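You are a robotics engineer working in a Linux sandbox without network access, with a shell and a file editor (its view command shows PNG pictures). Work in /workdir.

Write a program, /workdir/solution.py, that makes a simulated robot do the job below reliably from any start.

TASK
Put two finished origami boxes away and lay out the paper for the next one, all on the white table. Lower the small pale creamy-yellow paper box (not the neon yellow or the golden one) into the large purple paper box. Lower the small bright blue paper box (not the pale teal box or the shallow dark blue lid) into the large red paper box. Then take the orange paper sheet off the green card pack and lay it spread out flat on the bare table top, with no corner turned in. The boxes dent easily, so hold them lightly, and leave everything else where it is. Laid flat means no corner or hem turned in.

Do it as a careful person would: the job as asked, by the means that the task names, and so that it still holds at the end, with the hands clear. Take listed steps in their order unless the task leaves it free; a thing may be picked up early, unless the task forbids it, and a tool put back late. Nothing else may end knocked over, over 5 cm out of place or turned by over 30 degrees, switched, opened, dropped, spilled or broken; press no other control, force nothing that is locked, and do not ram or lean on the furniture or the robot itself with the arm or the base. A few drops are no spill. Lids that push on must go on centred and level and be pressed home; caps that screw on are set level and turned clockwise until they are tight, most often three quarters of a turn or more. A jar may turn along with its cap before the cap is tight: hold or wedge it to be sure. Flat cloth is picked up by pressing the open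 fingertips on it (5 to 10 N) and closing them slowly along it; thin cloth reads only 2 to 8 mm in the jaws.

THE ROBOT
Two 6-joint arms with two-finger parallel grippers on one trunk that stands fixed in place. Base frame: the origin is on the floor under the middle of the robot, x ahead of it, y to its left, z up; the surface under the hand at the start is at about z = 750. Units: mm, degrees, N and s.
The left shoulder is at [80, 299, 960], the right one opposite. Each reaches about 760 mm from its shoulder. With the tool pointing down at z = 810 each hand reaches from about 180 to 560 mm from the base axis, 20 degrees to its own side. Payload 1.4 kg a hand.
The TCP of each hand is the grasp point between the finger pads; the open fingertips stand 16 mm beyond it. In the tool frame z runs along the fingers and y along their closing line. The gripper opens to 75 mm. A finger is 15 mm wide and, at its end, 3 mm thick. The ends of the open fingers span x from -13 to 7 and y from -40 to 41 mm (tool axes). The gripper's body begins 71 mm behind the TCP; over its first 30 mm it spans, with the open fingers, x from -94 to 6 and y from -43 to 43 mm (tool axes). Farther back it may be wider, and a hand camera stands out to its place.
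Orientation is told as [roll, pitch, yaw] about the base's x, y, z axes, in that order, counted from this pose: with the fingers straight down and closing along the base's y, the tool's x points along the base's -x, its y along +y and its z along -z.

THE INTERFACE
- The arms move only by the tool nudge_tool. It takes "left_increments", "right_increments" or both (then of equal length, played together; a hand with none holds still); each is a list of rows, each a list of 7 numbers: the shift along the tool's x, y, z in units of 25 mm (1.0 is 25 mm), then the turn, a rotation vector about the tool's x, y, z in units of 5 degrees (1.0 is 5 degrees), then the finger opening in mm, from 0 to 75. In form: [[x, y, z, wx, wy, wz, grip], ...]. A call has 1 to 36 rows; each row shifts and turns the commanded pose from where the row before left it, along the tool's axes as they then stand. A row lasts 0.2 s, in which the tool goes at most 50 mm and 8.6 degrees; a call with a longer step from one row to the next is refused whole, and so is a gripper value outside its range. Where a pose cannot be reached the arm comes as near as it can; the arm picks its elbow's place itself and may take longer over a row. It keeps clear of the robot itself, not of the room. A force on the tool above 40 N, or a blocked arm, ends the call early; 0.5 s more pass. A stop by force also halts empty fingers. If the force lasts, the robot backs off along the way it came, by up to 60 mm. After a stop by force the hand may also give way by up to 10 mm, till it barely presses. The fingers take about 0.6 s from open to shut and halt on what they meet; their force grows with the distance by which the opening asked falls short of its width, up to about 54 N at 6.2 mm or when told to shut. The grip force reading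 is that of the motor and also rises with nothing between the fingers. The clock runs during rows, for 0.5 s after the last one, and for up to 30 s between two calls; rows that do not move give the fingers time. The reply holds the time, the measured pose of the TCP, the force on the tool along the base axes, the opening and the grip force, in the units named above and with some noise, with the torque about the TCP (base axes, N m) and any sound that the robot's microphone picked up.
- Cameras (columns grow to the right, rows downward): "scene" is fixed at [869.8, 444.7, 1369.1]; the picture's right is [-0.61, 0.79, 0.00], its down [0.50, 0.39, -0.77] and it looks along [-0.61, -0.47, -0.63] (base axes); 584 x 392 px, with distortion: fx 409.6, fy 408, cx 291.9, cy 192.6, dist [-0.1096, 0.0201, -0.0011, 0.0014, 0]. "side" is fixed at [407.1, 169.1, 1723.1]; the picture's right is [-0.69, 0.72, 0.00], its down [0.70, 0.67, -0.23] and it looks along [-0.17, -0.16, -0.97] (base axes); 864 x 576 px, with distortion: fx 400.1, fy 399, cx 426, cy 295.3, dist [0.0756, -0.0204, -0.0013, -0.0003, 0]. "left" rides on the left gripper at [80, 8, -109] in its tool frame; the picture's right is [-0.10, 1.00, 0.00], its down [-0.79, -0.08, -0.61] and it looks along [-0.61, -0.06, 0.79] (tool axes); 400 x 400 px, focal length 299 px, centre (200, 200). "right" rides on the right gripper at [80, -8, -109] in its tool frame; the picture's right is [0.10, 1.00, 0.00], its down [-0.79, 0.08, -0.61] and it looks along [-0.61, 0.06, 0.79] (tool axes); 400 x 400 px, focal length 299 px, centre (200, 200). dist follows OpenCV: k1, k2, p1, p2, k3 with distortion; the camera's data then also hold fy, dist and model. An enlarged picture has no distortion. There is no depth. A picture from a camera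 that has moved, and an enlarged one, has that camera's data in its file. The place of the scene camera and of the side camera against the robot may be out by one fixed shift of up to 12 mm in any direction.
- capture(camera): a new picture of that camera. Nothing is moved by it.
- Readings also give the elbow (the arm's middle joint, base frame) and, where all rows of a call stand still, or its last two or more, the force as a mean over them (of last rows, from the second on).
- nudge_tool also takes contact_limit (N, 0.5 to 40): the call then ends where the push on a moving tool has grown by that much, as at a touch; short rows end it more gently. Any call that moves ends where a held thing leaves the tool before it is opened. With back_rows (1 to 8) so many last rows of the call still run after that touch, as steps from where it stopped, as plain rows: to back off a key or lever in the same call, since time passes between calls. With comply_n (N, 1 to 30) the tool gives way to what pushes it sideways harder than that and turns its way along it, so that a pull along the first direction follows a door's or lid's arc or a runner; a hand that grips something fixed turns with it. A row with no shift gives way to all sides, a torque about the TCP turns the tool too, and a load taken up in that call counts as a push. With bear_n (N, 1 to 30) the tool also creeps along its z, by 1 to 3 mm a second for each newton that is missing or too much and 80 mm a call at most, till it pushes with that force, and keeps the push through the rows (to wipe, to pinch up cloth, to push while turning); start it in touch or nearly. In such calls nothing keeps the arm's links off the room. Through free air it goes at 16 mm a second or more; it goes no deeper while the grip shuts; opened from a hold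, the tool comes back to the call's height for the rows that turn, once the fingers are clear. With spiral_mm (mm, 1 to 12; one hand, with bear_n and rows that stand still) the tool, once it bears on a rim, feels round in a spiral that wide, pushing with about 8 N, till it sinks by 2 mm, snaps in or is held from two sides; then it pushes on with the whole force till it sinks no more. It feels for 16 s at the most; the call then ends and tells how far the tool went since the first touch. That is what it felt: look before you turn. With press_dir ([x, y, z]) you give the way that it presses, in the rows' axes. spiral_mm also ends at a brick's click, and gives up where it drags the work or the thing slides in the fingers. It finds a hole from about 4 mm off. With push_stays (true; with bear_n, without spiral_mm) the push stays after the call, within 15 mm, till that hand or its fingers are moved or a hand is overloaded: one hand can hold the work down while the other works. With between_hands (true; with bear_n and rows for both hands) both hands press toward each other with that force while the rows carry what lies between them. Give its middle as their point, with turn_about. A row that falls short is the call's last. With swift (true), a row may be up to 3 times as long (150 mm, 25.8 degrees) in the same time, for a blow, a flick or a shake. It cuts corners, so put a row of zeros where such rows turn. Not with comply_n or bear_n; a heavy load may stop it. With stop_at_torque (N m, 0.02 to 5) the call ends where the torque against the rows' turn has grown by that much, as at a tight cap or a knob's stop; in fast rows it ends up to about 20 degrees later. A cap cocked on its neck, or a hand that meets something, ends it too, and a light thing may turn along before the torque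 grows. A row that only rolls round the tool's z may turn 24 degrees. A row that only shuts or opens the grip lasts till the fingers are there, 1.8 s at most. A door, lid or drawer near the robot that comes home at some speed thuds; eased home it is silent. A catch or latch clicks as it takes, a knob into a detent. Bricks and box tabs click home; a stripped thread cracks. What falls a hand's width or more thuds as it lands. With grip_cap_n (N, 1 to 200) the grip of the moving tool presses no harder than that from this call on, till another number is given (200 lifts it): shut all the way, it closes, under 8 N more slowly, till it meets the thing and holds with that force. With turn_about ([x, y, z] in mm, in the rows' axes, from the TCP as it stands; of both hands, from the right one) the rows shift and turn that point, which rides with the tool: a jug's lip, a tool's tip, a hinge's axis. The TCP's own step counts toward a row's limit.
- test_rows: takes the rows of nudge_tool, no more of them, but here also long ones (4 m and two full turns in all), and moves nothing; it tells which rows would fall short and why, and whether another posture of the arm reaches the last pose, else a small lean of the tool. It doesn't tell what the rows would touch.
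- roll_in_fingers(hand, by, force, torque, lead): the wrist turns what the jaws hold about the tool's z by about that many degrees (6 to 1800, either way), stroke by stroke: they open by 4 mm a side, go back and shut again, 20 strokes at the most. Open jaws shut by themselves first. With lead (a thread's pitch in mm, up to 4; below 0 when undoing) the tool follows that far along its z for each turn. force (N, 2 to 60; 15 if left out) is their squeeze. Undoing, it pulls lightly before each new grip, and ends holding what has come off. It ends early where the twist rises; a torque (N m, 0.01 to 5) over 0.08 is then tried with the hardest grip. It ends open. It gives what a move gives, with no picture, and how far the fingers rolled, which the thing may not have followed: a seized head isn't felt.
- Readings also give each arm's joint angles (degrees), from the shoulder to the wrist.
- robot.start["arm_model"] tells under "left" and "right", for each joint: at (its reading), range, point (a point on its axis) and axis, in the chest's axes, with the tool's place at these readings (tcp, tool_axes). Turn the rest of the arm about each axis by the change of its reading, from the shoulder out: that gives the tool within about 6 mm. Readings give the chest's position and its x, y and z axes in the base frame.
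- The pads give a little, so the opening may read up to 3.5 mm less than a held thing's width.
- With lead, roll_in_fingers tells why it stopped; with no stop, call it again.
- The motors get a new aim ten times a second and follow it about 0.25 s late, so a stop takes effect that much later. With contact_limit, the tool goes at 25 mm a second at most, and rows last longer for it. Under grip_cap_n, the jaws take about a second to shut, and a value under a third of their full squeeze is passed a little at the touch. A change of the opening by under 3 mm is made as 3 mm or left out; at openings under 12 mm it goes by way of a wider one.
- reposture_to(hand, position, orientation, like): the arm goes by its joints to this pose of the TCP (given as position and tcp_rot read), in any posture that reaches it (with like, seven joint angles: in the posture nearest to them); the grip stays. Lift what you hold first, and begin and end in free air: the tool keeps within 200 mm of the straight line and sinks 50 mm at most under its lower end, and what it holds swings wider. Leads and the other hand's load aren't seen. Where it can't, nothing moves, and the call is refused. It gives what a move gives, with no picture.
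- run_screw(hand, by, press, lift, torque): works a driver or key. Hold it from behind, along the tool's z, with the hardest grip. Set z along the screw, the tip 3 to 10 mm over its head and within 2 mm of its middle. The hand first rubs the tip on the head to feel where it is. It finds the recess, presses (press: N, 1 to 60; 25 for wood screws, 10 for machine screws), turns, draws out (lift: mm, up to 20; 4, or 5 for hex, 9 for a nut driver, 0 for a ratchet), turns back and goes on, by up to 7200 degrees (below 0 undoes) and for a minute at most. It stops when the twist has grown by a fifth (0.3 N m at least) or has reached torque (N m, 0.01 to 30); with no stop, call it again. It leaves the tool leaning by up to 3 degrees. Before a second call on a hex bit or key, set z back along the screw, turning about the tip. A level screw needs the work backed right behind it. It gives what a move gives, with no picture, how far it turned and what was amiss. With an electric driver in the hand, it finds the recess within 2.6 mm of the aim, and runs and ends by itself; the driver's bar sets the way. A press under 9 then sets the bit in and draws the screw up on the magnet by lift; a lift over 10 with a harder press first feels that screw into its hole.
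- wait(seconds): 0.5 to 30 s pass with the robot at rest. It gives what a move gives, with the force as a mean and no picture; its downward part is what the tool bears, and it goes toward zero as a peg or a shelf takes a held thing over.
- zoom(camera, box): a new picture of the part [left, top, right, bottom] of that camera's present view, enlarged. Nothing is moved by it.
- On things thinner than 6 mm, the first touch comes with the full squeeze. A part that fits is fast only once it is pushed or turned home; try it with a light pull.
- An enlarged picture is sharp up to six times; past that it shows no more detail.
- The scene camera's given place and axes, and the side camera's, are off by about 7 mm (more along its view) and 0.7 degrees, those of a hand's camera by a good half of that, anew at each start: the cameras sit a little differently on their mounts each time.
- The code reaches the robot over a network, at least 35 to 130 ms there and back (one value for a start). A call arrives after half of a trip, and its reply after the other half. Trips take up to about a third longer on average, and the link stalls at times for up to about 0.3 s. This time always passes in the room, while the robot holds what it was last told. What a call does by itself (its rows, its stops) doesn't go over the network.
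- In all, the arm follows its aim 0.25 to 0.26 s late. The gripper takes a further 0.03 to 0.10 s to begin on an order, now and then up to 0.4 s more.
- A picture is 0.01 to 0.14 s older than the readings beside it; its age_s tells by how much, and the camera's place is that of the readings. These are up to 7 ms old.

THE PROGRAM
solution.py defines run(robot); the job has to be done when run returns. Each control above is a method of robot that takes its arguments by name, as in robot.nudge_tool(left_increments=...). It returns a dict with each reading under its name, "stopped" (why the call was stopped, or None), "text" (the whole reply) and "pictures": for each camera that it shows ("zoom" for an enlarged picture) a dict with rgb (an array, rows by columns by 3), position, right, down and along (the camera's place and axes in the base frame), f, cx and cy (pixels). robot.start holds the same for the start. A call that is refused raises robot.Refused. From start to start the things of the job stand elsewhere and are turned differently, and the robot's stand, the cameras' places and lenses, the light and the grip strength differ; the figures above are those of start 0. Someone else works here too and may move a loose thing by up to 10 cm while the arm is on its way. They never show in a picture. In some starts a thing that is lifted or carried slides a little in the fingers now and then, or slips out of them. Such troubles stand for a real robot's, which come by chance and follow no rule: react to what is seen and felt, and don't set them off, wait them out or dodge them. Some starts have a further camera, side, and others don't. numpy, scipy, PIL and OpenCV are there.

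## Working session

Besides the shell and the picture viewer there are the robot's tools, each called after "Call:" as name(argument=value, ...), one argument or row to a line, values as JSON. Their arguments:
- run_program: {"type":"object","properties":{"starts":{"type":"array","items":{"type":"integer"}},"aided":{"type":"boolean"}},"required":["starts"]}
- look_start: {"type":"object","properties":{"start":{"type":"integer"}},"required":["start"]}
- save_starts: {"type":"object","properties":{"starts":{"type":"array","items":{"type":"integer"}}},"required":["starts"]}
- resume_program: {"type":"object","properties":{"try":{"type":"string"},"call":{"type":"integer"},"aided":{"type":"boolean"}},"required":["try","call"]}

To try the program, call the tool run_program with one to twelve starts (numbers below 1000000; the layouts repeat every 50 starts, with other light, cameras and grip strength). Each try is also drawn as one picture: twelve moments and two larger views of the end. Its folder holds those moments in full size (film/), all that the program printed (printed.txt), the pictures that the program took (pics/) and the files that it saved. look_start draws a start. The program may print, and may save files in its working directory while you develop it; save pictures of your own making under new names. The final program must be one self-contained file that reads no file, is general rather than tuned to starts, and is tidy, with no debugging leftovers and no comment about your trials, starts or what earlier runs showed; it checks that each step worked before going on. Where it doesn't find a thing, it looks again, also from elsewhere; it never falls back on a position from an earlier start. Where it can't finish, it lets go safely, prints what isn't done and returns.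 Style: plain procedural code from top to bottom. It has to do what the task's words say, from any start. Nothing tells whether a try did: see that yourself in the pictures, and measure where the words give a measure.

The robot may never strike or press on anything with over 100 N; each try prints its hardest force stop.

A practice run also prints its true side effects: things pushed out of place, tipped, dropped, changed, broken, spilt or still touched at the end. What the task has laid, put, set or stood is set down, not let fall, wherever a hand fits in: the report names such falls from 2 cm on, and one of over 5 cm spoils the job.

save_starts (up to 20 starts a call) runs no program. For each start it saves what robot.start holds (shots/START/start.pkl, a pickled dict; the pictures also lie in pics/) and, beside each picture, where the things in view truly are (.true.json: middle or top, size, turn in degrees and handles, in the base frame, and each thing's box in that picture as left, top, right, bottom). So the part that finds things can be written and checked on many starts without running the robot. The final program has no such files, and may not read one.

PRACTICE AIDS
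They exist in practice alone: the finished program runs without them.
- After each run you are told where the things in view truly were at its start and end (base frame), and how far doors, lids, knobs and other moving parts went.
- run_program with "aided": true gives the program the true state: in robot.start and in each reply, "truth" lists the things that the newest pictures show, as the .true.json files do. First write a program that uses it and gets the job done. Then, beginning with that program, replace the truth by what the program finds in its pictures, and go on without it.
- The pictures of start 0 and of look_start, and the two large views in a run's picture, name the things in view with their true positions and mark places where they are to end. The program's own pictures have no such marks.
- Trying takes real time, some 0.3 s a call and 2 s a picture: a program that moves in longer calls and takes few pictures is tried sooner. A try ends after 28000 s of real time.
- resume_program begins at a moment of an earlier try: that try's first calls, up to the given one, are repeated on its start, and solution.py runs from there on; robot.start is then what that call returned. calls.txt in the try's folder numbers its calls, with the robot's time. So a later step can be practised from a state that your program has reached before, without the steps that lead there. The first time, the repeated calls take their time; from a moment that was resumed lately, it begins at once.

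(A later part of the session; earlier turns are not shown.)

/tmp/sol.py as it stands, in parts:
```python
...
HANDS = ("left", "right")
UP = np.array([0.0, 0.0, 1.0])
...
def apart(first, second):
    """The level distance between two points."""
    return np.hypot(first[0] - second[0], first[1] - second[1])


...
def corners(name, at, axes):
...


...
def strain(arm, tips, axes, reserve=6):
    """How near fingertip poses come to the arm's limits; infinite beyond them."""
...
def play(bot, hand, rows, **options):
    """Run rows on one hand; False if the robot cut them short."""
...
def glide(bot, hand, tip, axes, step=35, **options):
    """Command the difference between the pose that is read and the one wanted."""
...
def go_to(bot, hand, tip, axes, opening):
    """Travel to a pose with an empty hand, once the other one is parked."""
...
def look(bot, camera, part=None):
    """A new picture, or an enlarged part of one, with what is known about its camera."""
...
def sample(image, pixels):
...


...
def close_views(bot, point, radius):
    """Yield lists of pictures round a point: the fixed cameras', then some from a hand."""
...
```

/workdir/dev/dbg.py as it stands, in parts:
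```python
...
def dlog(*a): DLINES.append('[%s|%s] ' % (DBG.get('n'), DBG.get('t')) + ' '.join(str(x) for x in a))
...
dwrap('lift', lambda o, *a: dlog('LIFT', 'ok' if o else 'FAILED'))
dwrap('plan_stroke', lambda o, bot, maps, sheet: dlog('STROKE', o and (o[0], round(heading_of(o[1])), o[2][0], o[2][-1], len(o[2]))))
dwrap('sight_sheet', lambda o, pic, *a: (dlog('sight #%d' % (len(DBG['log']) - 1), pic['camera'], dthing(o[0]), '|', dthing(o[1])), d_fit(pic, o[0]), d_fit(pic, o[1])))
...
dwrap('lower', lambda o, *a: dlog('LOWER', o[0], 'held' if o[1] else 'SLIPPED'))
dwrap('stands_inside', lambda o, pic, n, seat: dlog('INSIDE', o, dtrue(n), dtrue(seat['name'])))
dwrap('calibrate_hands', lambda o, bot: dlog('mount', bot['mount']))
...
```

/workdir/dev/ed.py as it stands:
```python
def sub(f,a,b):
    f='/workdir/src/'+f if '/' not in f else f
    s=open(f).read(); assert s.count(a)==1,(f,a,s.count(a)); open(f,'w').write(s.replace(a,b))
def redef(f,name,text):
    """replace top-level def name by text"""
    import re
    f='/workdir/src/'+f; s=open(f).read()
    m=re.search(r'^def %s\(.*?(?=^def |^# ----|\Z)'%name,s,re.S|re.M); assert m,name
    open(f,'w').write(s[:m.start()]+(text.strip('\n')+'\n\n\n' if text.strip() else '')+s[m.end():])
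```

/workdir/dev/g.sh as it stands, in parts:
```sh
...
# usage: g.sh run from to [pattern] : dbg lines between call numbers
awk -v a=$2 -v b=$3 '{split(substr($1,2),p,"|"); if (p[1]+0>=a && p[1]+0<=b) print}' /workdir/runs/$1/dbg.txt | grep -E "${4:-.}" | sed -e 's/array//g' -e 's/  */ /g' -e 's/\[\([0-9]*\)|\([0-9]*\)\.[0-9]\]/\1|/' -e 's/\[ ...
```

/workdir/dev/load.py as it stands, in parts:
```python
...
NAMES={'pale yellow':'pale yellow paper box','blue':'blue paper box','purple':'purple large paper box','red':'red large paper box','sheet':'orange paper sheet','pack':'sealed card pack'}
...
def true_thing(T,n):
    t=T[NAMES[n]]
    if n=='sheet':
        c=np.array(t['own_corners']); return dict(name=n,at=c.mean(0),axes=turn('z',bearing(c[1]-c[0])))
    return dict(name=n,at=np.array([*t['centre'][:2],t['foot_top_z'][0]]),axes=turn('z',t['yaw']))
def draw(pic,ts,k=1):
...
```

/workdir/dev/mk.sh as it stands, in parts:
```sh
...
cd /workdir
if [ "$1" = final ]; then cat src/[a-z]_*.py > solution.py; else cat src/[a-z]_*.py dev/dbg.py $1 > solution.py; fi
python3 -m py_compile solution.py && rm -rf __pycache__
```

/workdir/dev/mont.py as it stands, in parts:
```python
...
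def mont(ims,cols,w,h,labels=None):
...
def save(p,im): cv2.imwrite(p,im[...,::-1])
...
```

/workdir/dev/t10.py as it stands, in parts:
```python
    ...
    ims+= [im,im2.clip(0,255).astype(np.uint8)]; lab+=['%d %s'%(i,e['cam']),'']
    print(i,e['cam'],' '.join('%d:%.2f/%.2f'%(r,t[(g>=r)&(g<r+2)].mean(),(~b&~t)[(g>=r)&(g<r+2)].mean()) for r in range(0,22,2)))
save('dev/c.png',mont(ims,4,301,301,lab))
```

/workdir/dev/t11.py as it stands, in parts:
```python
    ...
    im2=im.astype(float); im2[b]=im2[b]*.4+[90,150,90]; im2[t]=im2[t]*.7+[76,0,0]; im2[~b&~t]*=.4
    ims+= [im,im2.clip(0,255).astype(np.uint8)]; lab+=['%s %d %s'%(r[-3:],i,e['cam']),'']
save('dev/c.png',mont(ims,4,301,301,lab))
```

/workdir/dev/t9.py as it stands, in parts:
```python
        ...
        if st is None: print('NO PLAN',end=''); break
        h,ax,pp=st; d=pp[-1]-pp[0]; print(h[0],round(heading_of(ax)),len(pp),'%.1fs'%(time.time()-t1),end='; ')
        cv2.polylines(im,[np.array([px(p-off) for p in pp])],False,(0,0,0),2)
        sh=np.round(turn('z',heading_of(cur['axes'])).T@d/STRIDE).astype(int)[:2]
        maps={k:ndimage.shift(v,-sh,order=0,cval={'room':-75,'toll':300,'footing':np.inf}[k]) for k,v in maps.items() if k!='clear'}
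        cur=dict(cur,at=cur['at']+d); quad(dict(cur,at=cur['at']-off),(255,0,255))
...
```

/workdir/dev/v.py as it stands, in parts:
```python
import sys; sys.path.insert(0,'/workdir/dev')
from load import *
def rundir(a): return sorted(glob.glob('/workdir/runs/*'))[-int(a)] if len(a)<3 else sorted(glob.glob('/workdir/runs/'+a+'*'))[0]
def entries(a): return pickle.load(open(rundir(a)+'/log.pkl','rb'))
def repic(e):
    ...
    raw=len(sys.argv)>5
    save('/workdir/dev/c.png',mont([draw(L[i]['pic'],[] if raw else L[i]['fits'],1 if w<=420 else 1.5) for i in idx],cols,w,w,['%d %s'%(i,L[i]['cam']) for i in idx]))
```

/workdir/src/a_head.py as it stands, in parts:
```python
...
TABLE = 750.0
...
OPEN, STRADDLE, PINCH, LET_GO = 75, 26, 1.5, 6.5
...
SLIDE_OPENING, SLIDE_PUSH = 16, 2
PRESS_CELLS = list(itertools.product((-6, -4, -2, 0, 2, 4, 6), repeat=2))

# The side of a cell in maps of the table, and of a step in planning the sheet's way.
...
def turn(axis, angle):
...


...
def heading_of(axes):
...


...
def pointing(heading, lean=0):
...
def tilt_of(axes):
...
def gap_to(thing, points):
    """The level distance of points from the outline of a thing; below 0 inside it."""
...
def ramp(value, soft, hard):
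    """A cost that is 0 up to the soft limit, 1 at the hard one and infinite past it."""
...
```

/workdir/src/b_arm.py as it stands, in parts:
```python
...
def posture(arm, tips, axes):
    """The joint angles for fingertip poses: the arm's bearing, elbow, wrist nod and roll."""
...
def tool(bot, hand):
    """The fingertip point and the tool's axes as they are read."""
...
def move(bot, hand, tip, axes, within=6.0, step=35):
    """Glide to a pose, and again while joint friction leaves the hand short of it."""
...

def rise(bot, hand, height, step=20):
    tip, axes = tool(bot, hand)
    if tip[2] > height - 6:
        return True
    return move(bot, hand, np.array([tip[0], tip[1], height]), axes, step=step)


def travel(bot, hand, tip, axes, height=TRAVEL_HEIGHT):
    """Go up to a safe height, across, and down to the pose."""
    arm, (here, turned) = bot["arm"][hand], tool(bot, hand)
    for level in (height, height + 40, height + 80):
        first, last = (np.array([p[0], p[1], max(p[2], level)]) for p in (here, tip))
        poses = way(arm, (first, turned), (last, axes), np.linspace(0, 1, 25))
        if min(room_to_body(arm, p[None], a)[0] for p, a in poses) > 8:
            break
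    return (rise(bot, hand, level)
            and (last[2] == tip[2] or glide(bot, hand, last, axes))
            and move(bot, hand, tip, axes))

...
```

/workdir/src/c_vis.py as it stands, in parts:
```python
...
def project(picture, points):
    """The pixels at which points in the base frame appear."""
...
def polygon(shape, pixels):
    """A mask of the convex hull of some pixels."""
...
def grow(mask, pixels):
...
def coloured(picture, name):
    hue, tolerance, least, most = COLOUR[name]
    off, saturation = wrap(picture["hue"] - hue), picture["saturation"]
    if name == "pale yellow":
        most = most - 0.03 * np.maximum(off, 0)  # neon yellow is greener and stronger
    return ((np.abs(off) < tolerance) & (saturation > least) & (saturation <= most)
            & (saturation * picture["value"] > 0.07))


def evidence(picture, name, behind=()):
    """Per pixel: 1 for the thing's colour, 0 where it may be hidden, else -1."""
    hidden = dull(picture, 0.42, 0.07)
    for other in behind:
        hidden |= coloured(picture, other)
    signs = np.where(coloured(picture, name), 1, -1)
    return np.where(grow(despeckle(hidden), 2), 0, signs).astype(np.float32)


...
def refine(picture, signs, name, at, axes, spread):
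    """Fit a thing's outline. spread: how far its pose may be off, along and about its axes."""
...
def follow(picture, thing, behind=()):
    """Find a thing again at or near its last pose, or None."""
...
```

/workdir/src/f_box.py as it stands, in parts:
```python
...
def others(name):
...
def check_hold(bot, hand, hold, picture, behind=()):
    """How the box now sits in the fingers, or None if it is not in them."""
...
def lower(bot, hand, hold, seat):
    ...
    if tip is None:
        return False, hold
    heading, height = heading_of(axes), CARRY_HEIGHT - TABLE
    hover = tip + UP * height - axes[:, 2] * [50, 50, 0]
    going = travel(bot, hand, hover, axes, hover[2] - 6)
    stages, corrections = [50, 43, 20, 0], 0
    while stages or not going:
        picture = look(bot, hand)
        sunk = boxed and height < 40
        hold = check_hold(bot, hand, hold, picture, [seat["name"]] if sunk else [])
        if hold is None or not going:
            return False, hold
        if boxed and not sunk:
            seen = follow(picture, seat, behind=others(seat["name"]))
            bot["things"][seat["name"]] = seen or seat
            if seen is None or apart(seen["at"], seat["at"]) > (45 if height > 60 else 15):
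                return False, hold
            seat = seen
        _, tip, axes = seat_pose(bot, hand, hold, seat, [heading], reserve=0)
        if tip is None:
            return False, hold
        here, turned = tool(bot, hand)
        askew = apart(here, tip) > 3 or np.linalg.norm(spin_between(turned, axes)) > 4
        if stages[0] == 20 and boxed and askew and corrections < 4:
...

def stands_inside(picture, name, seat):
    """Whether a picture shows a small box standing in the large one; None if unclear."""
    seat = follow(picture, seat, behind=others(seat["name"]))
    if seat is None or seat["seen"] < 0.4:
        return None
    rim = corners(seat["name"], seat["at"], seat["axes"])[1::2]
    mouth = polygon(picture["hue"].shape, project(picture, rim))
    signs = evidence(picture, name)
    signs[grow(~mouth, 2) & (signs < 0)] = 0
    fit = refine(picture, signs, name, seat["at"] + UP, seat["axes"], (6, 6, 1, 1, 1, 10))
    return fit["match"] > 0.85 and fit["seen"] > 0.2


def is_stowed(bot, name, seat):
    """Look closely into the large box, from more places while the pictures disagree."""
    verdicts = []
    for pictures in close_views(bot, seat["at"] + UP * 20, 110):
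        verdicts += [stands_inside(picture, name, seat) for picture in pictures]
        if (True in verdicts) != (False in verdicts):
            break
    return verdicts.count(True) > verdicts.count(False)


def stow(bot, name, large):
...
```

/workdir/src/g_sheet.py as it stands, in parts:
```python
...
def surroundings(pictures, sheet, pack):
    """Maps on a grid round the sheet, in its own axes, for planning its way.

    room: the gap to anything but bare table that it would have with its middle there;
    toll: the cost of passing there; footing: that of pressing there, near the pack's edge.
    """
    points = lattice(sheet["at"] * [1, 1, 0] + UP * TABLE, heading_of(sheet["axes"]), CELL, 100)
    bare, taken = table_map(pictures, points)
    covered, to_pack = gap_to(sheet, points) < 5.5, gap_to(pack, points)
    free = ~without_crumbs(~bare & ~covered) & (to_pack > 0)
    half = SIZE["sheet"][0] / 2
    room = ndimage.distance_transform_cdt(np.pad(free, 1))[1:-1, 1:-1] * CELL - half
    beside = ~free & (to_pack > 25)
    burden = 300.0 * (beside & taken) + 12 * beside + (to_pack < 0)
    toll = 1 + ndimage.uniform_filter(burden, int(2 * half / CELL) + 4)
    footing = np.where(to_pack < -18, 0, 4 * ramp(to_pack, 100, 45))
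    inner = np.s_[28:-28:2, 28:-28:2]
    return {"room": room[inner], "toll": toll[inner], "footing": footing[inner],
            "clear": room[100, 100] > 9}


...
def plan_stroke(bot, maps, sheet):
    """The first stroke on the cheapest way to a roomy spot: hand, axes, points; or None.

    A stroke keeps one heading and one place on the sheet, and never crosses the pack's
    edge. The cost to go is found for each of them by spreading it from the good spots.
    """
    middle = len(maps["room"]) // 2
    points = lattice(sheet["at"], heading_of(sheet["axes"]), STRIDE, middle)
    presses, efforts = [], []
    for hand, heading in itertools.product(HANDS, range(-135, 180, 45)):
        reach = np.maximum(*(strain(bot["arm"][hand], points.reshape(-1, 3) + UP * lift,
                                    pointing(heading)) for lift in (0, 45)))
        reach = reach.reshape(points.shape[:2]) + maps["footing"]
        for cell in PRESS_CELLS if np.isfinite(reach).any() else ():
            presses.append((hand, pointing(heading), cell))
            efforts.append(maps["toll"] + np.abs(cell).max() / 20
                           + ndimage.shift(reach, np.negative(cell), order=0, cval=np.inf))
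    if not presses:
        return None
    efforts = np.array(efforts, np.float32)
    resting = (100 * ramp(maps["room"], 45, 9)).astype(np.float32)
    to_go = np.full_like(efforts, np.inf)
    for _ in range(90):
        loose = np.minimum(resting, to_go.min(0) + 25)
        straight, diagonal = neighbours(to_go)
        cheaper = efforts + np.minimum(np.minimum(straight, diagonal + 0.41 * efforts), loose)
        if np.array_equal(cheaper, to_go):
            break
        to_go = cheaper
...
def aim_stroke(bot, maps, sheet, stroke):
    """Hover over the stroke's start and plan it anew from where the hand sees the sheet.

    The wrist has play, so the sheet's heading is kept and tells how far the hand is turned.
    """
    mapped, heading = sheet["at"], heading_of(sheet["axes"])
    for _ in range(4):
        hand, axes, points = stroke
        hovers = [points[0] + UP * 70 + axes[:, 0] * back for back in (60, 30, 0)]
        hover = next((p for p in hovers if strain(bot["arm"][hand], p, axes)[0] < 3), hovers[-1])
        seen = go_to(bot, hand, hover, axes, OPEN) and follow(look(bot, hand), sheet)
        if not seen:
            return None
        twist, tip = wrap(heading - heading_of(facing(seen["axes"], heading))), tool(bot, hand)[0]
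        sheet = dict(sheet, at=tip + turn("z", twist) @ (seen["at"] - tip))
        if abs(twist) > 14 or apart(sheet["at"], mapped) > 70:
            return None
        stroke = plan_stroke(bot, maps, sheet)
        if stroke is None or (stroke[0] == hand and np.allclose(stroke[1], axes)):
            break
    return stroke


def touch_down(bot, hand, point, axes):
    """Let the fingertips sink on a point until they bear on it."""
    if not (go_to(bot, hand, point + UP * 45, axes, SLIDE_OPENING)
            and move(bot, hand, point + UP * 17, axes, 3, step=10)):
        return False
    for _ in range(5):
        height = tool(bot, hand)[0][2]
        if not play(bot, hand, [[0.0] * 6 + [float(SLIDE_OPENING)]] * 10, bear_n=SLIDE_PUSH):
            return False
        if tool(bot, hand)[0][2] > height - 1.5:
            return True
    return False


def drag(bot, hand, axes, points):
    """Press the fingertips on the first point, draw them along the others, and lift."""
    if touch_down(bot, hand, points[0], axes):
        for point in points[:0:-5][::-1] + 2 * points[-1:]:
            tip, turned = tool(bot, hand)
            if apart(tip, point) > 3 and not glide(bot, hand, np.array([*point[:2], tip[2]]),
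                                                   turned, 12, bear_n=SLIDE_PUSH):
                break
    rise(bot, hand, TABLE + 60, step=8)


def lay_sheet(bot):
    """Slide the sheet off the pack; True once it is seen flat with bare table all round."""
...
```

```bash
cd /workdir && python3 - <<'EOF'
import sys; sys.path.insert(0,'/workdir/dev')
from ed import *
redef('b_arm.py','rise','''
def rise(bot, hand, height, step=20):
    """Lift the hand, drawing it in where the arm would be stretched too far."""
    arm = bot["arm"][hand]
    for _ in range(3):
        tip, axes = tool(bot, hand)
        if tip[2] > height - 6:
            return True
        inward = (arm["foot"] - tip) * [1, 1, 0] / apart(arm["foot"], tip)
        for share in np.linspace(0, 0.6, 7):
            goal = tip + (height - tip[2]) * (UP + share * inward)
            if posture(arm, goal, axes)[1, 0] > 40:
                break
        if move(bot, hand, goal, axes, step=step):
            return True
        step /= 2
    return False
''')
sub('c_vis.py','''    signs = np.where(coloured(picture, name), 1, -1)
''','''    own = coloured(picture, name)
    signs = np.where(own, 1, ndimage.binary_fill_holes(own) - 1)
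''')
redef('f_box.py','stands_inside','''
def stands_inside(picture, name, seat):
    """Whether a picture shows a small box standing in the large one; None if unclear.

    Only the large box's inner walls speak against it, since they tint its outer ones.
    """
    seat = follow(picture, seat, behind=others(seat["name"]))
    if seat is None or seat["seen"] < 0.3:
        return None
    rim = corners(seat["name"], seat["at"], seat["axes"])[1::2]
    mouth = polygon(picture["hue"].shape, project(picture, rim))
    signs = evidence(picture, name)
    signs[(grow(~mouth, 2) | ~coloured(picture, seat["name"])) & (signs < 0)] = 0
    fit = refine(picture, signs, name, seat["at"] + UP, seat["axes"], (6, 6, 1, 1, 1, 10))
    DBGFIT(fit)
    return fit["match"] > 0.9 and fit["seen"] > 0.2
''')
EOF
cat > dev/t14.py <<'EOF'
import sys,re; sys.path.insert(0,'/workdir/dev')
import load
from v import *
F=[]; load.DBGFIT=F.append
ims=[];lab=[]
for d in sorted(glob.glob('/workdir/runs/*')):
    if not any(d.split('/')[-1].startswith(a) for a in sys.argv[1:]): continue
    L=pickle.load(open(d+'/log.pkl','rb')); out=[]
    calls={int(l[1:].split('|')[0]):l for l in open(d+'/dbg.txt') if ' INSIDE ' in l}
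    for n in calls:
        for i,e in enumerate(L):
            if n-1<=e['n']<=n and (e['cam'] in HANDS and e['n']==n or e['cam'] not in HANDS and 'dist' not in e['pic']):
                big=[f for f in e['fits'] if f['name'] in('purple','red')]
                if not big: continue
                seat=big[-1]; name={'purple':'pale yellow','red':'blue'}[seat['name']]; p=repic(e); del F[:]
                v=stands_inside(p,name,seat); t=e['truth'][NAMES[name]]; T=e['truth'][NAMES[seat['name']]]
                good=t['tilt']<5 and t['foot_top_z'][0]<755 and apart(t['centre'],T['centre'])<20
                out.append('%d%s%s %s'%(i,e['cam'][:2],'' if good else '(BAD)','%.2f/%.2f'%(F[0]['match'],F[0]['seen']) if F else None))
                if v!=good: ims.append(draw(p,[seat]+F)); lab.append('%s %d %s'%(d[-12:],i,v))
    print(d[-12:],' '.join(out))
if ims: save('dev/c.png',mont(ims[:12],4,340,260,lab[:12]))
EOF
python3 dev/t14.py 016 022 023
```

```text
s/016_start1 14sc 1.00/0.41 15si 0.99/0.92 29sc 1.00/0.53 30si 0.97/0.97
/016_start11 13sc(BAD) 0.69/0.60 14si(BAD) 0.98/0.93 15ri(BAD) 0.80/0.94 16ri(BAD) 0.91/0.98 36sc 0.99/0.75 37si 1.00/0.81 81sc 1.00/0.59 82si 0.98/0.96
022_start102 13sc 1.00/0.62 14si 0.97/0.91 28sc 0.99/0.57 29si 0.97/0.93
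022_start107 20sc 1.00/0.79 38sc 0.98/0.93 39si 0.99/0.95
022_start109 13sc 0.99/0.73 14si 0.99/0.91 28sc 1.00/0.75 29si 0.98/0.97
022_start119 32sc 0.99/0.74 33si 0.98/0.76 34le 1.00/0.53 35ri 1.00/0.55 49sc 1.00/0.72 50si 0.98/0.84
023_start104 13sc 1.00/0.64 14si 1.00/0.96 34sc 0.99/0.79 35si 0.95/0.93
023_start105 26sc 0.99/0.72 27si 0.99/0.76 41sc 1.00/0.69 42si 0.98/0.92
023_start109 13sc 0.99/0.73 14si 0.97/0.91 32sc 1.00/0.75 33si 0.85/0.83 48sc 1.00/0.71 49si 0.98/0.95
023_start111 13sc 0.99/0.73 14si 1.00/0.95 28sc 1.00/0.71 29si 1.00/0.97
023_start142 25sc 1.00/0.66 26si 0.99/0.86 27le 1.00/0.53 28le 1.00/0.55 45sc 1.00/0.69 46si 0.99/0.97
023_start146 33sc 0.99/0.74 34si 0.99/0.72 55sc 1.00/0.69 56si None 91sc 0.98/0.72 92si 0.93/0.90
```

```bash
cd /workdir && python3 - <<'EOF'
import sys; sys.path.insert(0,'/workdir/dev')
from ed import *
redef('f_box.py','stands_inside','''
def stands_inside(picture, name, seat):
    """How far a picture speaks for a small box standing in the large one; below 0: against.

    Its outer walls take on the large box's tint, and a tilt hardly shows from above.
    """
    seat = follow(picture, seat, behind=others(seat["name"]))
    if seat is None or seat["seen"] < 0.3:
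        return 0
    rim = corners(seat["name"], seat["at"], seat["axes"])[1::2]
    mouth = polygon(picture["hue"].shape, project(picture, rim))
    signs = evidence(picture, name)
    signs[(grow(~mouth, 2) | ~coloured(picture, seat["name"])) & (signs < 0)] = 0
    fit = refine(picture, signs, name, seat["at"] + UP, seat["axes"], (6, 6, 1, 1, 1, 10))
    slant = apart(picture["position"], seat["at"]) / np.linalg.norm(picture["position"] - seat["at"])
    return (min(fit["match"], 5 * fit["seen"]) - 0.93) * slant
''')
redef('f_box.py','is_stowed','''
def is_stowed(bot, name, seat):
    """Look closely into the large box, from more places while the pictures leave doubt."""
    verdict = 0
    for pictures in close_views(bot, seat["at"] + UP * 20, 110):
        verdict += sum(stands_inside(picture, name, seat) for picture in pictures)
        if not -0.2 < verdict < 0.02:
            break
    return verdict > 0
''')
sub('f_box.py','''        sunk = boxed and height < 40
        hold = check_hold(bot, hand, hold, picture, [seat["name"]] if sunk else [])
        if hold is None or not going:
            return False, hold
''','''        sunk = boxed and height < 40
        if sunk:
            hold = check_hold(bot, hand, hold, picture, [seat["name"]]) or hold
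        else:
            hold = check_hold(bot, hand, hold, picture)
        if hold is None or not going:
            return False, hold
''')
g='g_sheet.py'
sub(g,'''    covered, to_pack = gap_to(sheet, points) < 5.5, gap_to(pack, points)
''','''    to_sheet, to_pack = gap_to(sheet, points), gap_to(pack, points)
    covered = to_sheet < 5
    for picture in pictures:
        fringe = grow(coloured(picture, "sheet"), 4).astype(np.float32)
        covered |= (to_sheet < 16) & (sample(fringe, project(picture, points)) > 0.5)
    taken &= ~covered
''')
sub(g,'room[100, 100] > 9','room[100, 100] > 12')
sub(g,'100 * ramp(maps["room"], 45, 9)','90 * ramp(maps["room"], 45, 13)')
sub(g,'''    footing = np.where(to_pack < -18, 0, 4 * ramp(to_pack, 100, 45))
''','''    footing = np.where(to_pack < 0, 2 * ramp(to_pack, -35, -20), 4 * ramp(to_pack, 100, 45))
''')
sub(g,'''"footing": footing[inner],
            "clear"''','''"footing": footing[inner],
            "raised": to_pack[inner] < 0, "clear"''')
sub(g,'''    for hand, heading in itertools.product(HANDS, range(-135, 180, 45)):
        reach = np.maximum(*(strain(bot["arm"][hand], points.reshape(-1, 3) + UP * lift,
                                    pointing(heading)) for lift in (0, 45)))
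        reach = reach.reshape(points.shape[:2]) + maps["footing"]
        for cell in PRESS_CELLS if np.isfinite(reach).any() else ():
            presses.append((hand, pointing(heading), cell))
            efforts.append(maps["toll"] + np.abs(cell).max() / 20
''','''    for hand, (heading, lean) in itertools.product(HANDS, PRESS_POSES):
        axes = pointing(heading, lean)
        reach = np.maximum(*(strain(bot["arm"][hand], points.reshape(-1, 3) + UP * lift, axes)
                             for lift in (0, 45)))
        reach = reach.reshape(points.shape[:2]) + maps["footing"]
        if lean:
            reach = np.where(maps["raised"], reach + 0.5, np.inf)
        for cell in PRESS_CELLS if np.isfinite(reach).any() else ():
            presses.append((hand, axes, cell))
            efforts.append(maps["toll"] + (np.abs(cell).max() / 6) ** 4
''')
sub('a_head.py','''PRESS_CELLS = list(itertools.product((-6, -4, -2, 0, 2, 4, 6), repeat=2))
''','''PRESS_CELLS = list(itertools.product((-6, -5, -3, 0, 3, 5, 6), repeat=2))

# Headings and leans of the pressing hand; leaning back, it reaches closer to the beam.
PRESS_POSES = [(heading, 0) for heading in range(-135, 180, 45)] + [(-30, -25), (0, -25), (30, -25)]
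''')
sub(g,'''        hovers = [points[0] + UP * 70 + axes[:, 0] * back for back in (60, 30, 0)]
        hover = next((p for p in hovers if strain(bot["arm"][hand], p, axes)[0] < 3), hovers[-1])
        seen = go_to(bot, hand, hover, axes, OPEN) and follow(look(bot, hand), sheet)
        if not seen:
            return None
''','''        for back, height in ((60, 70), (30, 70), (0, 70), (0, 45), (0, 130)):
            hover = points[0] + UP * height + turn("z", heading_of(axes)) @ [-back, 0, 0]
            seen = (strain(bot["arm"][hand], hover, axes)[0] < (3 if back else np.inf)
                    and go_to(bot, hand, hover, axes, OPEN) and follow(look(bot, hand), sheet))
            if seen:
                break
        else:
            return None
''')
redef(g,'touch_down','''
def touch_down(bot, hand, point, axes, push):
    """Let the fingertips sink on a point until they bear on it."""
    if not (go_to(bot, hand, point + UP * 45, axes, SLIDE_OPENING)
            and move(bot, hand, point + UP * 17, axes, 3, step=10)):
        return False
    for _ in range(5):
        height = tool(bot, hand)[0][2]
        if not play(bot, hand, [[0.0] * 6 + [float(SLIDE_OPENING)]] * 10, **push):
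            return False
        if tool(bot, hand)[0][2] > height - 1.5:
            return True
    return False
''')
redef(g,'drag','''
def drag(bot, hand, axes, points):
    """Press the fingertips on the first point, draw them along the others, and lift."""
    push = {"bear_n": SLIDE_PUSH, "press_dir": (-axes[2]).tolist()}
    if touch_down(bot, hand, points[0], axes, push):
        for point in points[:0:-5][::-1] + 2 * points[-1:]:
            tip, turned = tool(bot, hand)
            goal = np.array([*point[:2], tip[2]])
            if apart(tip, goal) > 3 and not glide(bot, hand, goal, turned, 12, **push):
                break
    rise(bot, hand, TABLE + 60, step=8)
''')
sub('dev/t9.py',"'footing':np.inf","'footing':np.inf,'raised':0")
sub('dev/t9.py',"print(h[0],round(heading_of(ax)),","print(h[0],round(heading_of(ax)),'L%d'%tilt_of(-ax),")
sub('dev/dbg.py',"o[0], round(heading_of(o[1])),","o[0], round(heading_of(o[1])), round(tilt_of(-o[1])),")
sub('dev/dbg.py',"dlog('INSIDE', o,","dlog('INSIDE %.3f' % o,")
EOF
python3 dev/t9.py scene,side '[0,1,3,5,11,13,15,19,25,35,36,46]' | sed -e 's/sheet.*| //' | cut -c1-200
```

```text
0 r -45 L0 15 4.9s; r -45 L0 14 4.0s; room 42.0
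1 r -45 L0 14 2.8s; r -45 L0 14 2.6s; room 46.5
3 r 0 L24 11 2.8s; r 0 L0 15 2.8s; room 28.5
5 r 0 L24 14 2.3s; r 90 L0 16 1.8s; room 24.0
11 r 0 L24 6 2.4s; r 0 L24 4 2.8s; r -135 L0 13 2.1s; room 28.5
13 r 0 L24 11 1.9s; r -90 L0 15 2.2s; room 28.5
15 r 0 L24 10 2.6s; r -90 L0 15 2.8s; room 28.5
19 r 0 L24 10 2.8s; r -90 L0 6 2.6s; r -45 L0 16 2.4s; room 37.5
25 r 0 L24 11 2.4s; r -90 L0 17 2.8s; room 15.0
35 r -30 L24 11 2.6s; r -135 L0 11 2.9s; room 28.5
36 NO PLAN
46 r 0 L24 6 2.6s; r 0 L24 4 2.4s; r 45 L0 16 2.3s; room 15.0
```

```bash
cd /workdir && wc -l src/*.py && cat src/a_head.py src/b_arm.py
```

```text
  132 src/a_head.py
  182 src/b_arm.py
  280 src/c_vis.py
  105 src/d_find.py
  119 src/e_plan.py
  209 src/f_box.py
  224 src/g_sheet.py
   23 src/z_run.py
 1274 total
"""Put two origami boxes into larger ones and lay a paper sheet on the bare table.

A small box is carried by a light pinch on one wall, since a grip across it would
dent it. The sheet is slid off its pack under the fingertips, since a pinch would
crease it. Things are found by colour and placed by fitting their outlines.

Lengths are in mm and angles in degrees, in the base frame. The pose of a thing is
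"at" (the middle of its underside) and "axes"; that of a hand is the point between
its fingertips and the tool's axes. A heading is a turn about the vertical, and a
lean swings the fingers forward about their closing line.
"""
import itertools

import cv2
import numpy as np
from scipy import ndimage
from scipy.spatial.transform import Rotation

HANDS = ("left", "right")
UP = np.array([0.0, 0.0, 1.0])
TABLE = 750.0

# The things: length, width, height; hue, its tolerance, least and most saturation.
SIZE = {"pale yellow": (53.5, 53.5, 26), "blue": (54.2, 54.2, 26),
        "purple": (74, 74, 36), "red": (74, 74, 36),
        "sheet": (150, 150, 0), "pack": (212, 150, 13)}
COLOUR = {"pale yellow": (56, 11, 0.30, 0.86), "blue": (197, 13, 0.45, 1.0),
          "purple": (264, 18, 0.25, 0.85), "red": (1, 12, 0.40, 1.0),
          "sheet": (27, 9, 0.45, 0.92), "pack": (97, 14, 0.20, 1.0)}
BOXES = ("pale yellow", "blue", "purple", "red")
CORNERS = np.array(list(itertools.product((-0.5, 0.5), (-0.5, 0.5), (0, 1))))

# The robot: its hand in tool axes from the fingertips, and the beam under its arms.
DOWN = np.diag([-1.0, 1.0, -1.0])
TIP = np.array([-3.0, 0.0, 16.0])
CAMERA = np.array([83.0, 0.0, -125.0])
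CAMERA_RADIUS = 18
HULL = np.array([*itertools.product((-91, -40, 13), (-49, 0, 49), (-75, -115)),
                 *itertools.product((-10, 10), (-22, 22), (0, -40))], float)
BEAM = np.array([[-80.0, -430.0, 800.0], [160.0, 430.0, 860.0]])
ARM_FOOT_RADIUS = 42
ROWS = 36

# Where the left hand looks for what the fixed cameras miss: x, y and heading.
LOOKOUTS = ((400, 60, -25), (480, 300, 0), (380, 540, 35), (300, 100, -80), (300, 520, 100))

# Finger openings, and how the boxes are handled.
OPEN, STRADDLE, PINCH, LET_GO = 75, 26, 1.5, 6.5
PINCH_DEPTH = 15
CARRY_HEIGHT = TABLE + 66
TRAVEL_HEIGHT = TABLE + 110
LEANS = (0, 6, 12, 18, 24, 28, 32, 36, 40, 44)

# How the sheet is slid: finger opening, push in N, and the places to press on it.
SLIDE_OPENING, SLIDE_PUSH = 16, 2
PRESS_CELLS = list(itertools.product((-6, -5, -3, 0, 3, 5, 6), repeat=2))

# Headings and leans of the pressing hand; leaning back, it reaches closer to the beam.
PRESS_POSES = [(heading, 0) for heading in range(-135, 180, 45)] + [(-30, -25), (0, -25), (30, -25)]

# The side of a cell in maps of the table, and of a step in planning the sheet's way.
CELL, STRIDE = 4.5, 9


# ---------------------------------------------------------------- geometry

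def turn(axis, angle):
    return Rotation.from_euler(axis, angle, degrees=True).as_matrix()


def spin(vector):
    return Rotation.from_rotvec(vector, degrees=True).as_matrix()


def spin_between(first, second):
    """The rotation vector, in the first axes, that turns them into the second."""
    return Rotation.from_matrix(first.T @ second).as_rotvec(degrees=True)


def wrap(angle):
    return (angle + 180) % 360 - 180


def bearing(vector):
    return np.degrees(np.arctan2(vector[1], vector[0]))


def heading_of(axes):
    return bearing(axes[:, 1]) - 90


def apart(first, second):
    """The level distance between two points."""
    return np.hypot(first[0] - second[0], first[1] - second[1])


def pointing(heading, lean=0):
    return turn("z", heading) @ turn("y", -lean) @ DOWN


def facing(axes, heading):
    """The axes of a square thing, relabelled by quarter turns to face the heading."""
    return axes @ turn("z", 90 * round(wrap(heading - heading_of(axes)) / 90))


def tilt_of(axes):
    return np.degrees(np.arccos(np.clip(axes[2, 2], -1, 1)))


def corners(name, at, axes):
    return at + (CORNERS * SIZE[name]) @ axes.T


def gap_to(thing, points):
    """The level distance of points from the outline of a thing; below 0 inside it."""
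    local = (points - thing["at"])[..., :2] @ turn("z", heading_of(thing["axes"]))[:2, :2]
    excess = np.abs(local) - np.array(SIZE[thing["name"]][:2]) / 2
    return np.linalg.norm(np.maximum(excess, 0), axis=-1) + np.minimum(excess.max(-1), 0)


def lattice(at, heading, cell, count):
    """A level square grid of points, with so many cells to each side of its middle."""
    steps = np.arange(-count, count + 1) * cell
    return at + np.stack(np.broadcast_arrays(steps[:, None], steps, 0), -1) @ turn("z", heading).T


def ramp(value, soft, hard):
    """A cost that is 0 up to the soft limit, 1 at the hard one and infinite past it."""
    share = np.maximum((value - soft) / (hard - soft), 0)
    return np.where(share > 1, np.inf, share ** 2)


# ---------------------------------------------------------------- arms

def read_arm(start, hand):
    """The link lengths and offsets of an arm, from the robot's own model of it."""
    model = start["arm_model"][hand]
    point = np.array(model["point"]) + start["chest position"]
    axis, angle = np.array(model["axis"]), model["at"]
    tool_axes = np.array(model["tool_axes"]).T
    tip = np.array(model["tcp"]) + start["chest position"] + tool_axes @ TIP
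    wrist = point[5] + axis[5] * ((point[6] - point[5]) @ axis[5])
    forearm = point[4] - point[3]
    slope = np.degrees(np.arctan2(forearm @ np.cross(axis[1], UP), forearm[2]))
    return {"foot": np.array([*point[0][:2], point[1][2]]),
            "shoulder": apart(point[0], point[1]),
            "upper": np.linalg.norm(point[3] - point[1]),
            "fore": np.linalg.norm(forearm),
            "last": np.linalg.norm(wrist - point[4]),
            "kink": slope - angle[1] - angle[3],
            "wrist": tool_axes.T @ (wrist - tip)}


def room_to_body(arm, tips, axes):
    """The least gap between the hand and the robot's beam or the arm's own foot."""
    points = tips[:, None] + np.vstack([HULL, CAMERA]) @ axes.T
    to_beam = np.linalg.norm(points - np.clip(points, *BEAM), axis=2)
    to_foot = np.linalg.norm((points - arm["foot"])[..., :2], axis=2) - ARM_FOOT_RADIUS
    gaps = np.minimum(to_beam, to_foot)
    gaps[:, -1] -= CAMERA_RADIUS
    return gaps.min(1)


def posture(arm, tips, axes):
    """The joint angles for fingertip poses: the arm's bearing, elbow, wrist nod and roll."""
    wrist = np.atleast_2d(tips) + axes @ arm["wrist"] - arm["foot"]
    radius = np.hypot(wrist[:, 0], wrist[:, 1])
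    outward = wrist * [1, 1, 0] / radius[:, None]
    pitch = np.arctan2(outward @ axes[:, 2], axes[2, 2]) % (2 * np.pi)
    ahead = radius - arm["shoulder"] - arm["last"] * np.sin(pitch)
    above = wrist[:, 2] - arm["last"] * np.cos(pitch)
    upper, fore = arm["upper"], arm["fore"]
    cosine = (ahead ** 2 + above ** 2 - upper ** 2 - fore ** 2) / (2 * upper * fore)
    elbow = np.arccos(np.clip(cosine, -1, 1))
    dip = np.arctan2(upper * np.sin(elbow), fore + upper * np.cos(elbow))
    nod = pitch - np.arctan2(ahead, above) - dip + np.radians(arm["kink"])
    hinge = np.outer(np.sin(pitch), UP) - np.cos(pitch)[:, None] * outward
    roll = np.arctan2(np.cross(hinge, axes[:, 2]) @ axes[:, 0], -hinge @ axes[:, 0])
    return np.degrees([np.arctan2(outward[:, 1], outward[:, 0]), elbow, nod, roll])


def strain(arm, tips, axes, reserve=6):
    """How near fingertip poses come to the arm's limits; infinite beyond them."""
    swing, elbow, nod, roll = np.abs(posture(arm, tips, axes))
    return (ramp(elbow, 52, 13 + 1.5 * reserve) + ramp(elbow, 136, 148)
            + ramp(nod, 70, 87 - reserve / 2) + ramp(roll, 85, 116 - reserve)
            + ramp(swing, 107, 134)
            + 2 * ramp(room_to_body(arm, np.atleast_2d(tips), axes), 35, 6 + reserve))


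def tool(bot, hand):
    """The fingertip point and the tool's axes as they are read."""
    reading = bot["reading"]
    axes = turn("xyz", reading[hand + "_tcp_rot"]) @ DOWN
    return np.array(reading[hand + "_position"]) + axes @ TIP, axes


def way(arm, start, goal, shares):
    """Poses along a straight line, turning the way round that the wrist can follow."""
    headings, rests = [], []
    for tip, axes in (start, goal):
        outward = posture(arm, tip, axes)[0, 0]
        headings.append(outward + wrap(heading_of(axes) - outward))
        rests.append(turn("z", -headings[-1]) @ axes)
    rest = spin_between(*rests)
    return [(start[0] + share * (goal[0] - start[0]),
             turn("z", np.interp(share, (0, 1), headings)) @ rests[0] @ spin(share * rest))
            for share in shares]


def paced_way(arm, start, goal, step):
    """A pose for each row, eased in and out, and slower where the elbow has far to go.

    The soft arm swings far off its line when a joint starts or stops abruptly.
    """
    shares = np.linspace(0, 1, 25)
    poses = way(arm, start, goal, shares)
    efforts = [max(np.linalg.norm(second[0] - first[0]) / step,
                   np.linalg.norm(spin_between(first[1], second[1])) / 7,
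                   np.abs(posture(arm, *second) - posture(arm, *first))[:2].max() * 6 / step, 1e-6)
               for first, second in zip(poses, poses[1:])]
    total = np.cumsum([0] + efforts)
    count = int(1.6 * total[-1]) + 2
    calls = -(-count // ROWS)
    times = np.linspace(0, calls, 1 + (count if calls == 1 else calls * ROWS))
    eased = (times // 1 + np.sin(times % 1 * np.pi / 2) ** 2) / calls
    return way(arm, start, goal, np.interp(eased * total[-1], total, shares))


def play(bot, hand, rows, **options):
    """Run rows on one hand; False if the robot cut them short."""
    for first in range(0, len(rows), ROWS):
        increments = {hand + "_increments": rows[first:first + ROWS]}
        bot["reading"] = bot["robot"].nudge_tool(**increments, **options)
        if bot["reading"]["stopped"]:
            print(f"The {hand} hand stopped: {bot['reading']['stopped']}")
            return False
    return True


def glide(bot, hand, tip, axes, step=35, **options):
    """Command the difference between the pose that is read and the one wanted."""
    poses = paced_way(bot["arm"][hand], tool(bot, hand), (tip, axes), step)
    rows = []
    for (tip0, axes0), (tip1, axes1) in zip(poses, poses[1:]):
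        shift = axes0.T @ (tip1 - axes1 @ TIP - tip0 + axes0 @ TIP)
        rows.append([*(shift / 25).tolist(), *(spin_between(axes0, axes1) / 5).tolist(),
                     bot["grip"][hand]])
    return play(bot, hand, rows, **options)


def move(bot, hand, tip, axes, within=6.0, step=35):
    """Glide to a pose, and again while joint friction leaves the hand short of it."""
    for _ in range(4):
        if not glide(bot, hand, tip, axes, step):
            return False
        if np.linalg.norm(tool(bot, hand)[0] - tip) < within:
            break
    return True


def rise(bot, hand, height, step=20):
    """Lift the hand, drawing it in where the arm would be stretched too far."""
    arm = bot["arm"][hand]
    for _ in range(3):
        tip, axes = tool(bot, hand)
        if tip[2] > height - 6:
            return True
        inward = (arm["foot"] - tip) * [1, 1, 0] / apart(arm["foot"], tip)
        for share in np.linspace(0, 0.6, 7):
            goal = tip + (height - tip[2]) * (UP + share * inward)
            if posture(arm, goal, axes)[1, 0] > 40:
                break
        if move(bot, hand, goal, axes, step=step):
            return True
        step /= 2
    return False


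def travel(bot, hand, tip, axes, height=TRAVEL_HEIGHT):
    """Go up to a safe height, across, and down to the pose."""
    arm, (here, turned) = bot["arm"][hand], tool(bot, hand)
    for level in (height, height + 40, height + 80):
        first, last = (np.array([p[0], p[1], max(p[2], level)]) for p in (here, tip))
        poses = way(arm, (first, turned), (last, axes), np.linspace(0, 1, 25))
        if min(room_to_body(arm, p[None], a)[0] for p, a in poses) > 8:
            break
    return (rise(bot, hand, level)
            and (last[2] == tip[2] or glide(bot, hand, last, axes))
            and move(bot, hand, tip, axes))


def set_fingers(bot, hand, opening, **options):
    bot["grip"][hand] = float(opening)
    play(bot, hand, [[0.0] * 6 + [float(opening)]], **options)


def park(bot, hand, outward=0):
    """Bring the hand high up beside its shoulder, out of the way."""
    side = 1 if hand == "left" else -1
    tip = np.array([260.0 + outward, side * 440.0, TABLE + 290])
    if np.linalg.norm(tool(bot, hand)[0] - tip) > 20:
        travel(bot, hand, tip, pointing(side * 20, 12))


def go_to(bot, hand, tip, axes, opening):
    """Travel to a pose with an empty hand, once the other one is parked."""
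    park(bot, HANDS[hand == "left"])
    rise(bot, hand, min(tip[2], TRAVEL_HEIGHT))
    bot["grip"][hand] = float(opening)
    near = apart(tool(bot, hand)[0], tip) < 60
    return travel(bot, hand, tip, axes, min(tip[2], TRAVEL_HEIGHT) if near else TRAVEL_HEIGHT)
```

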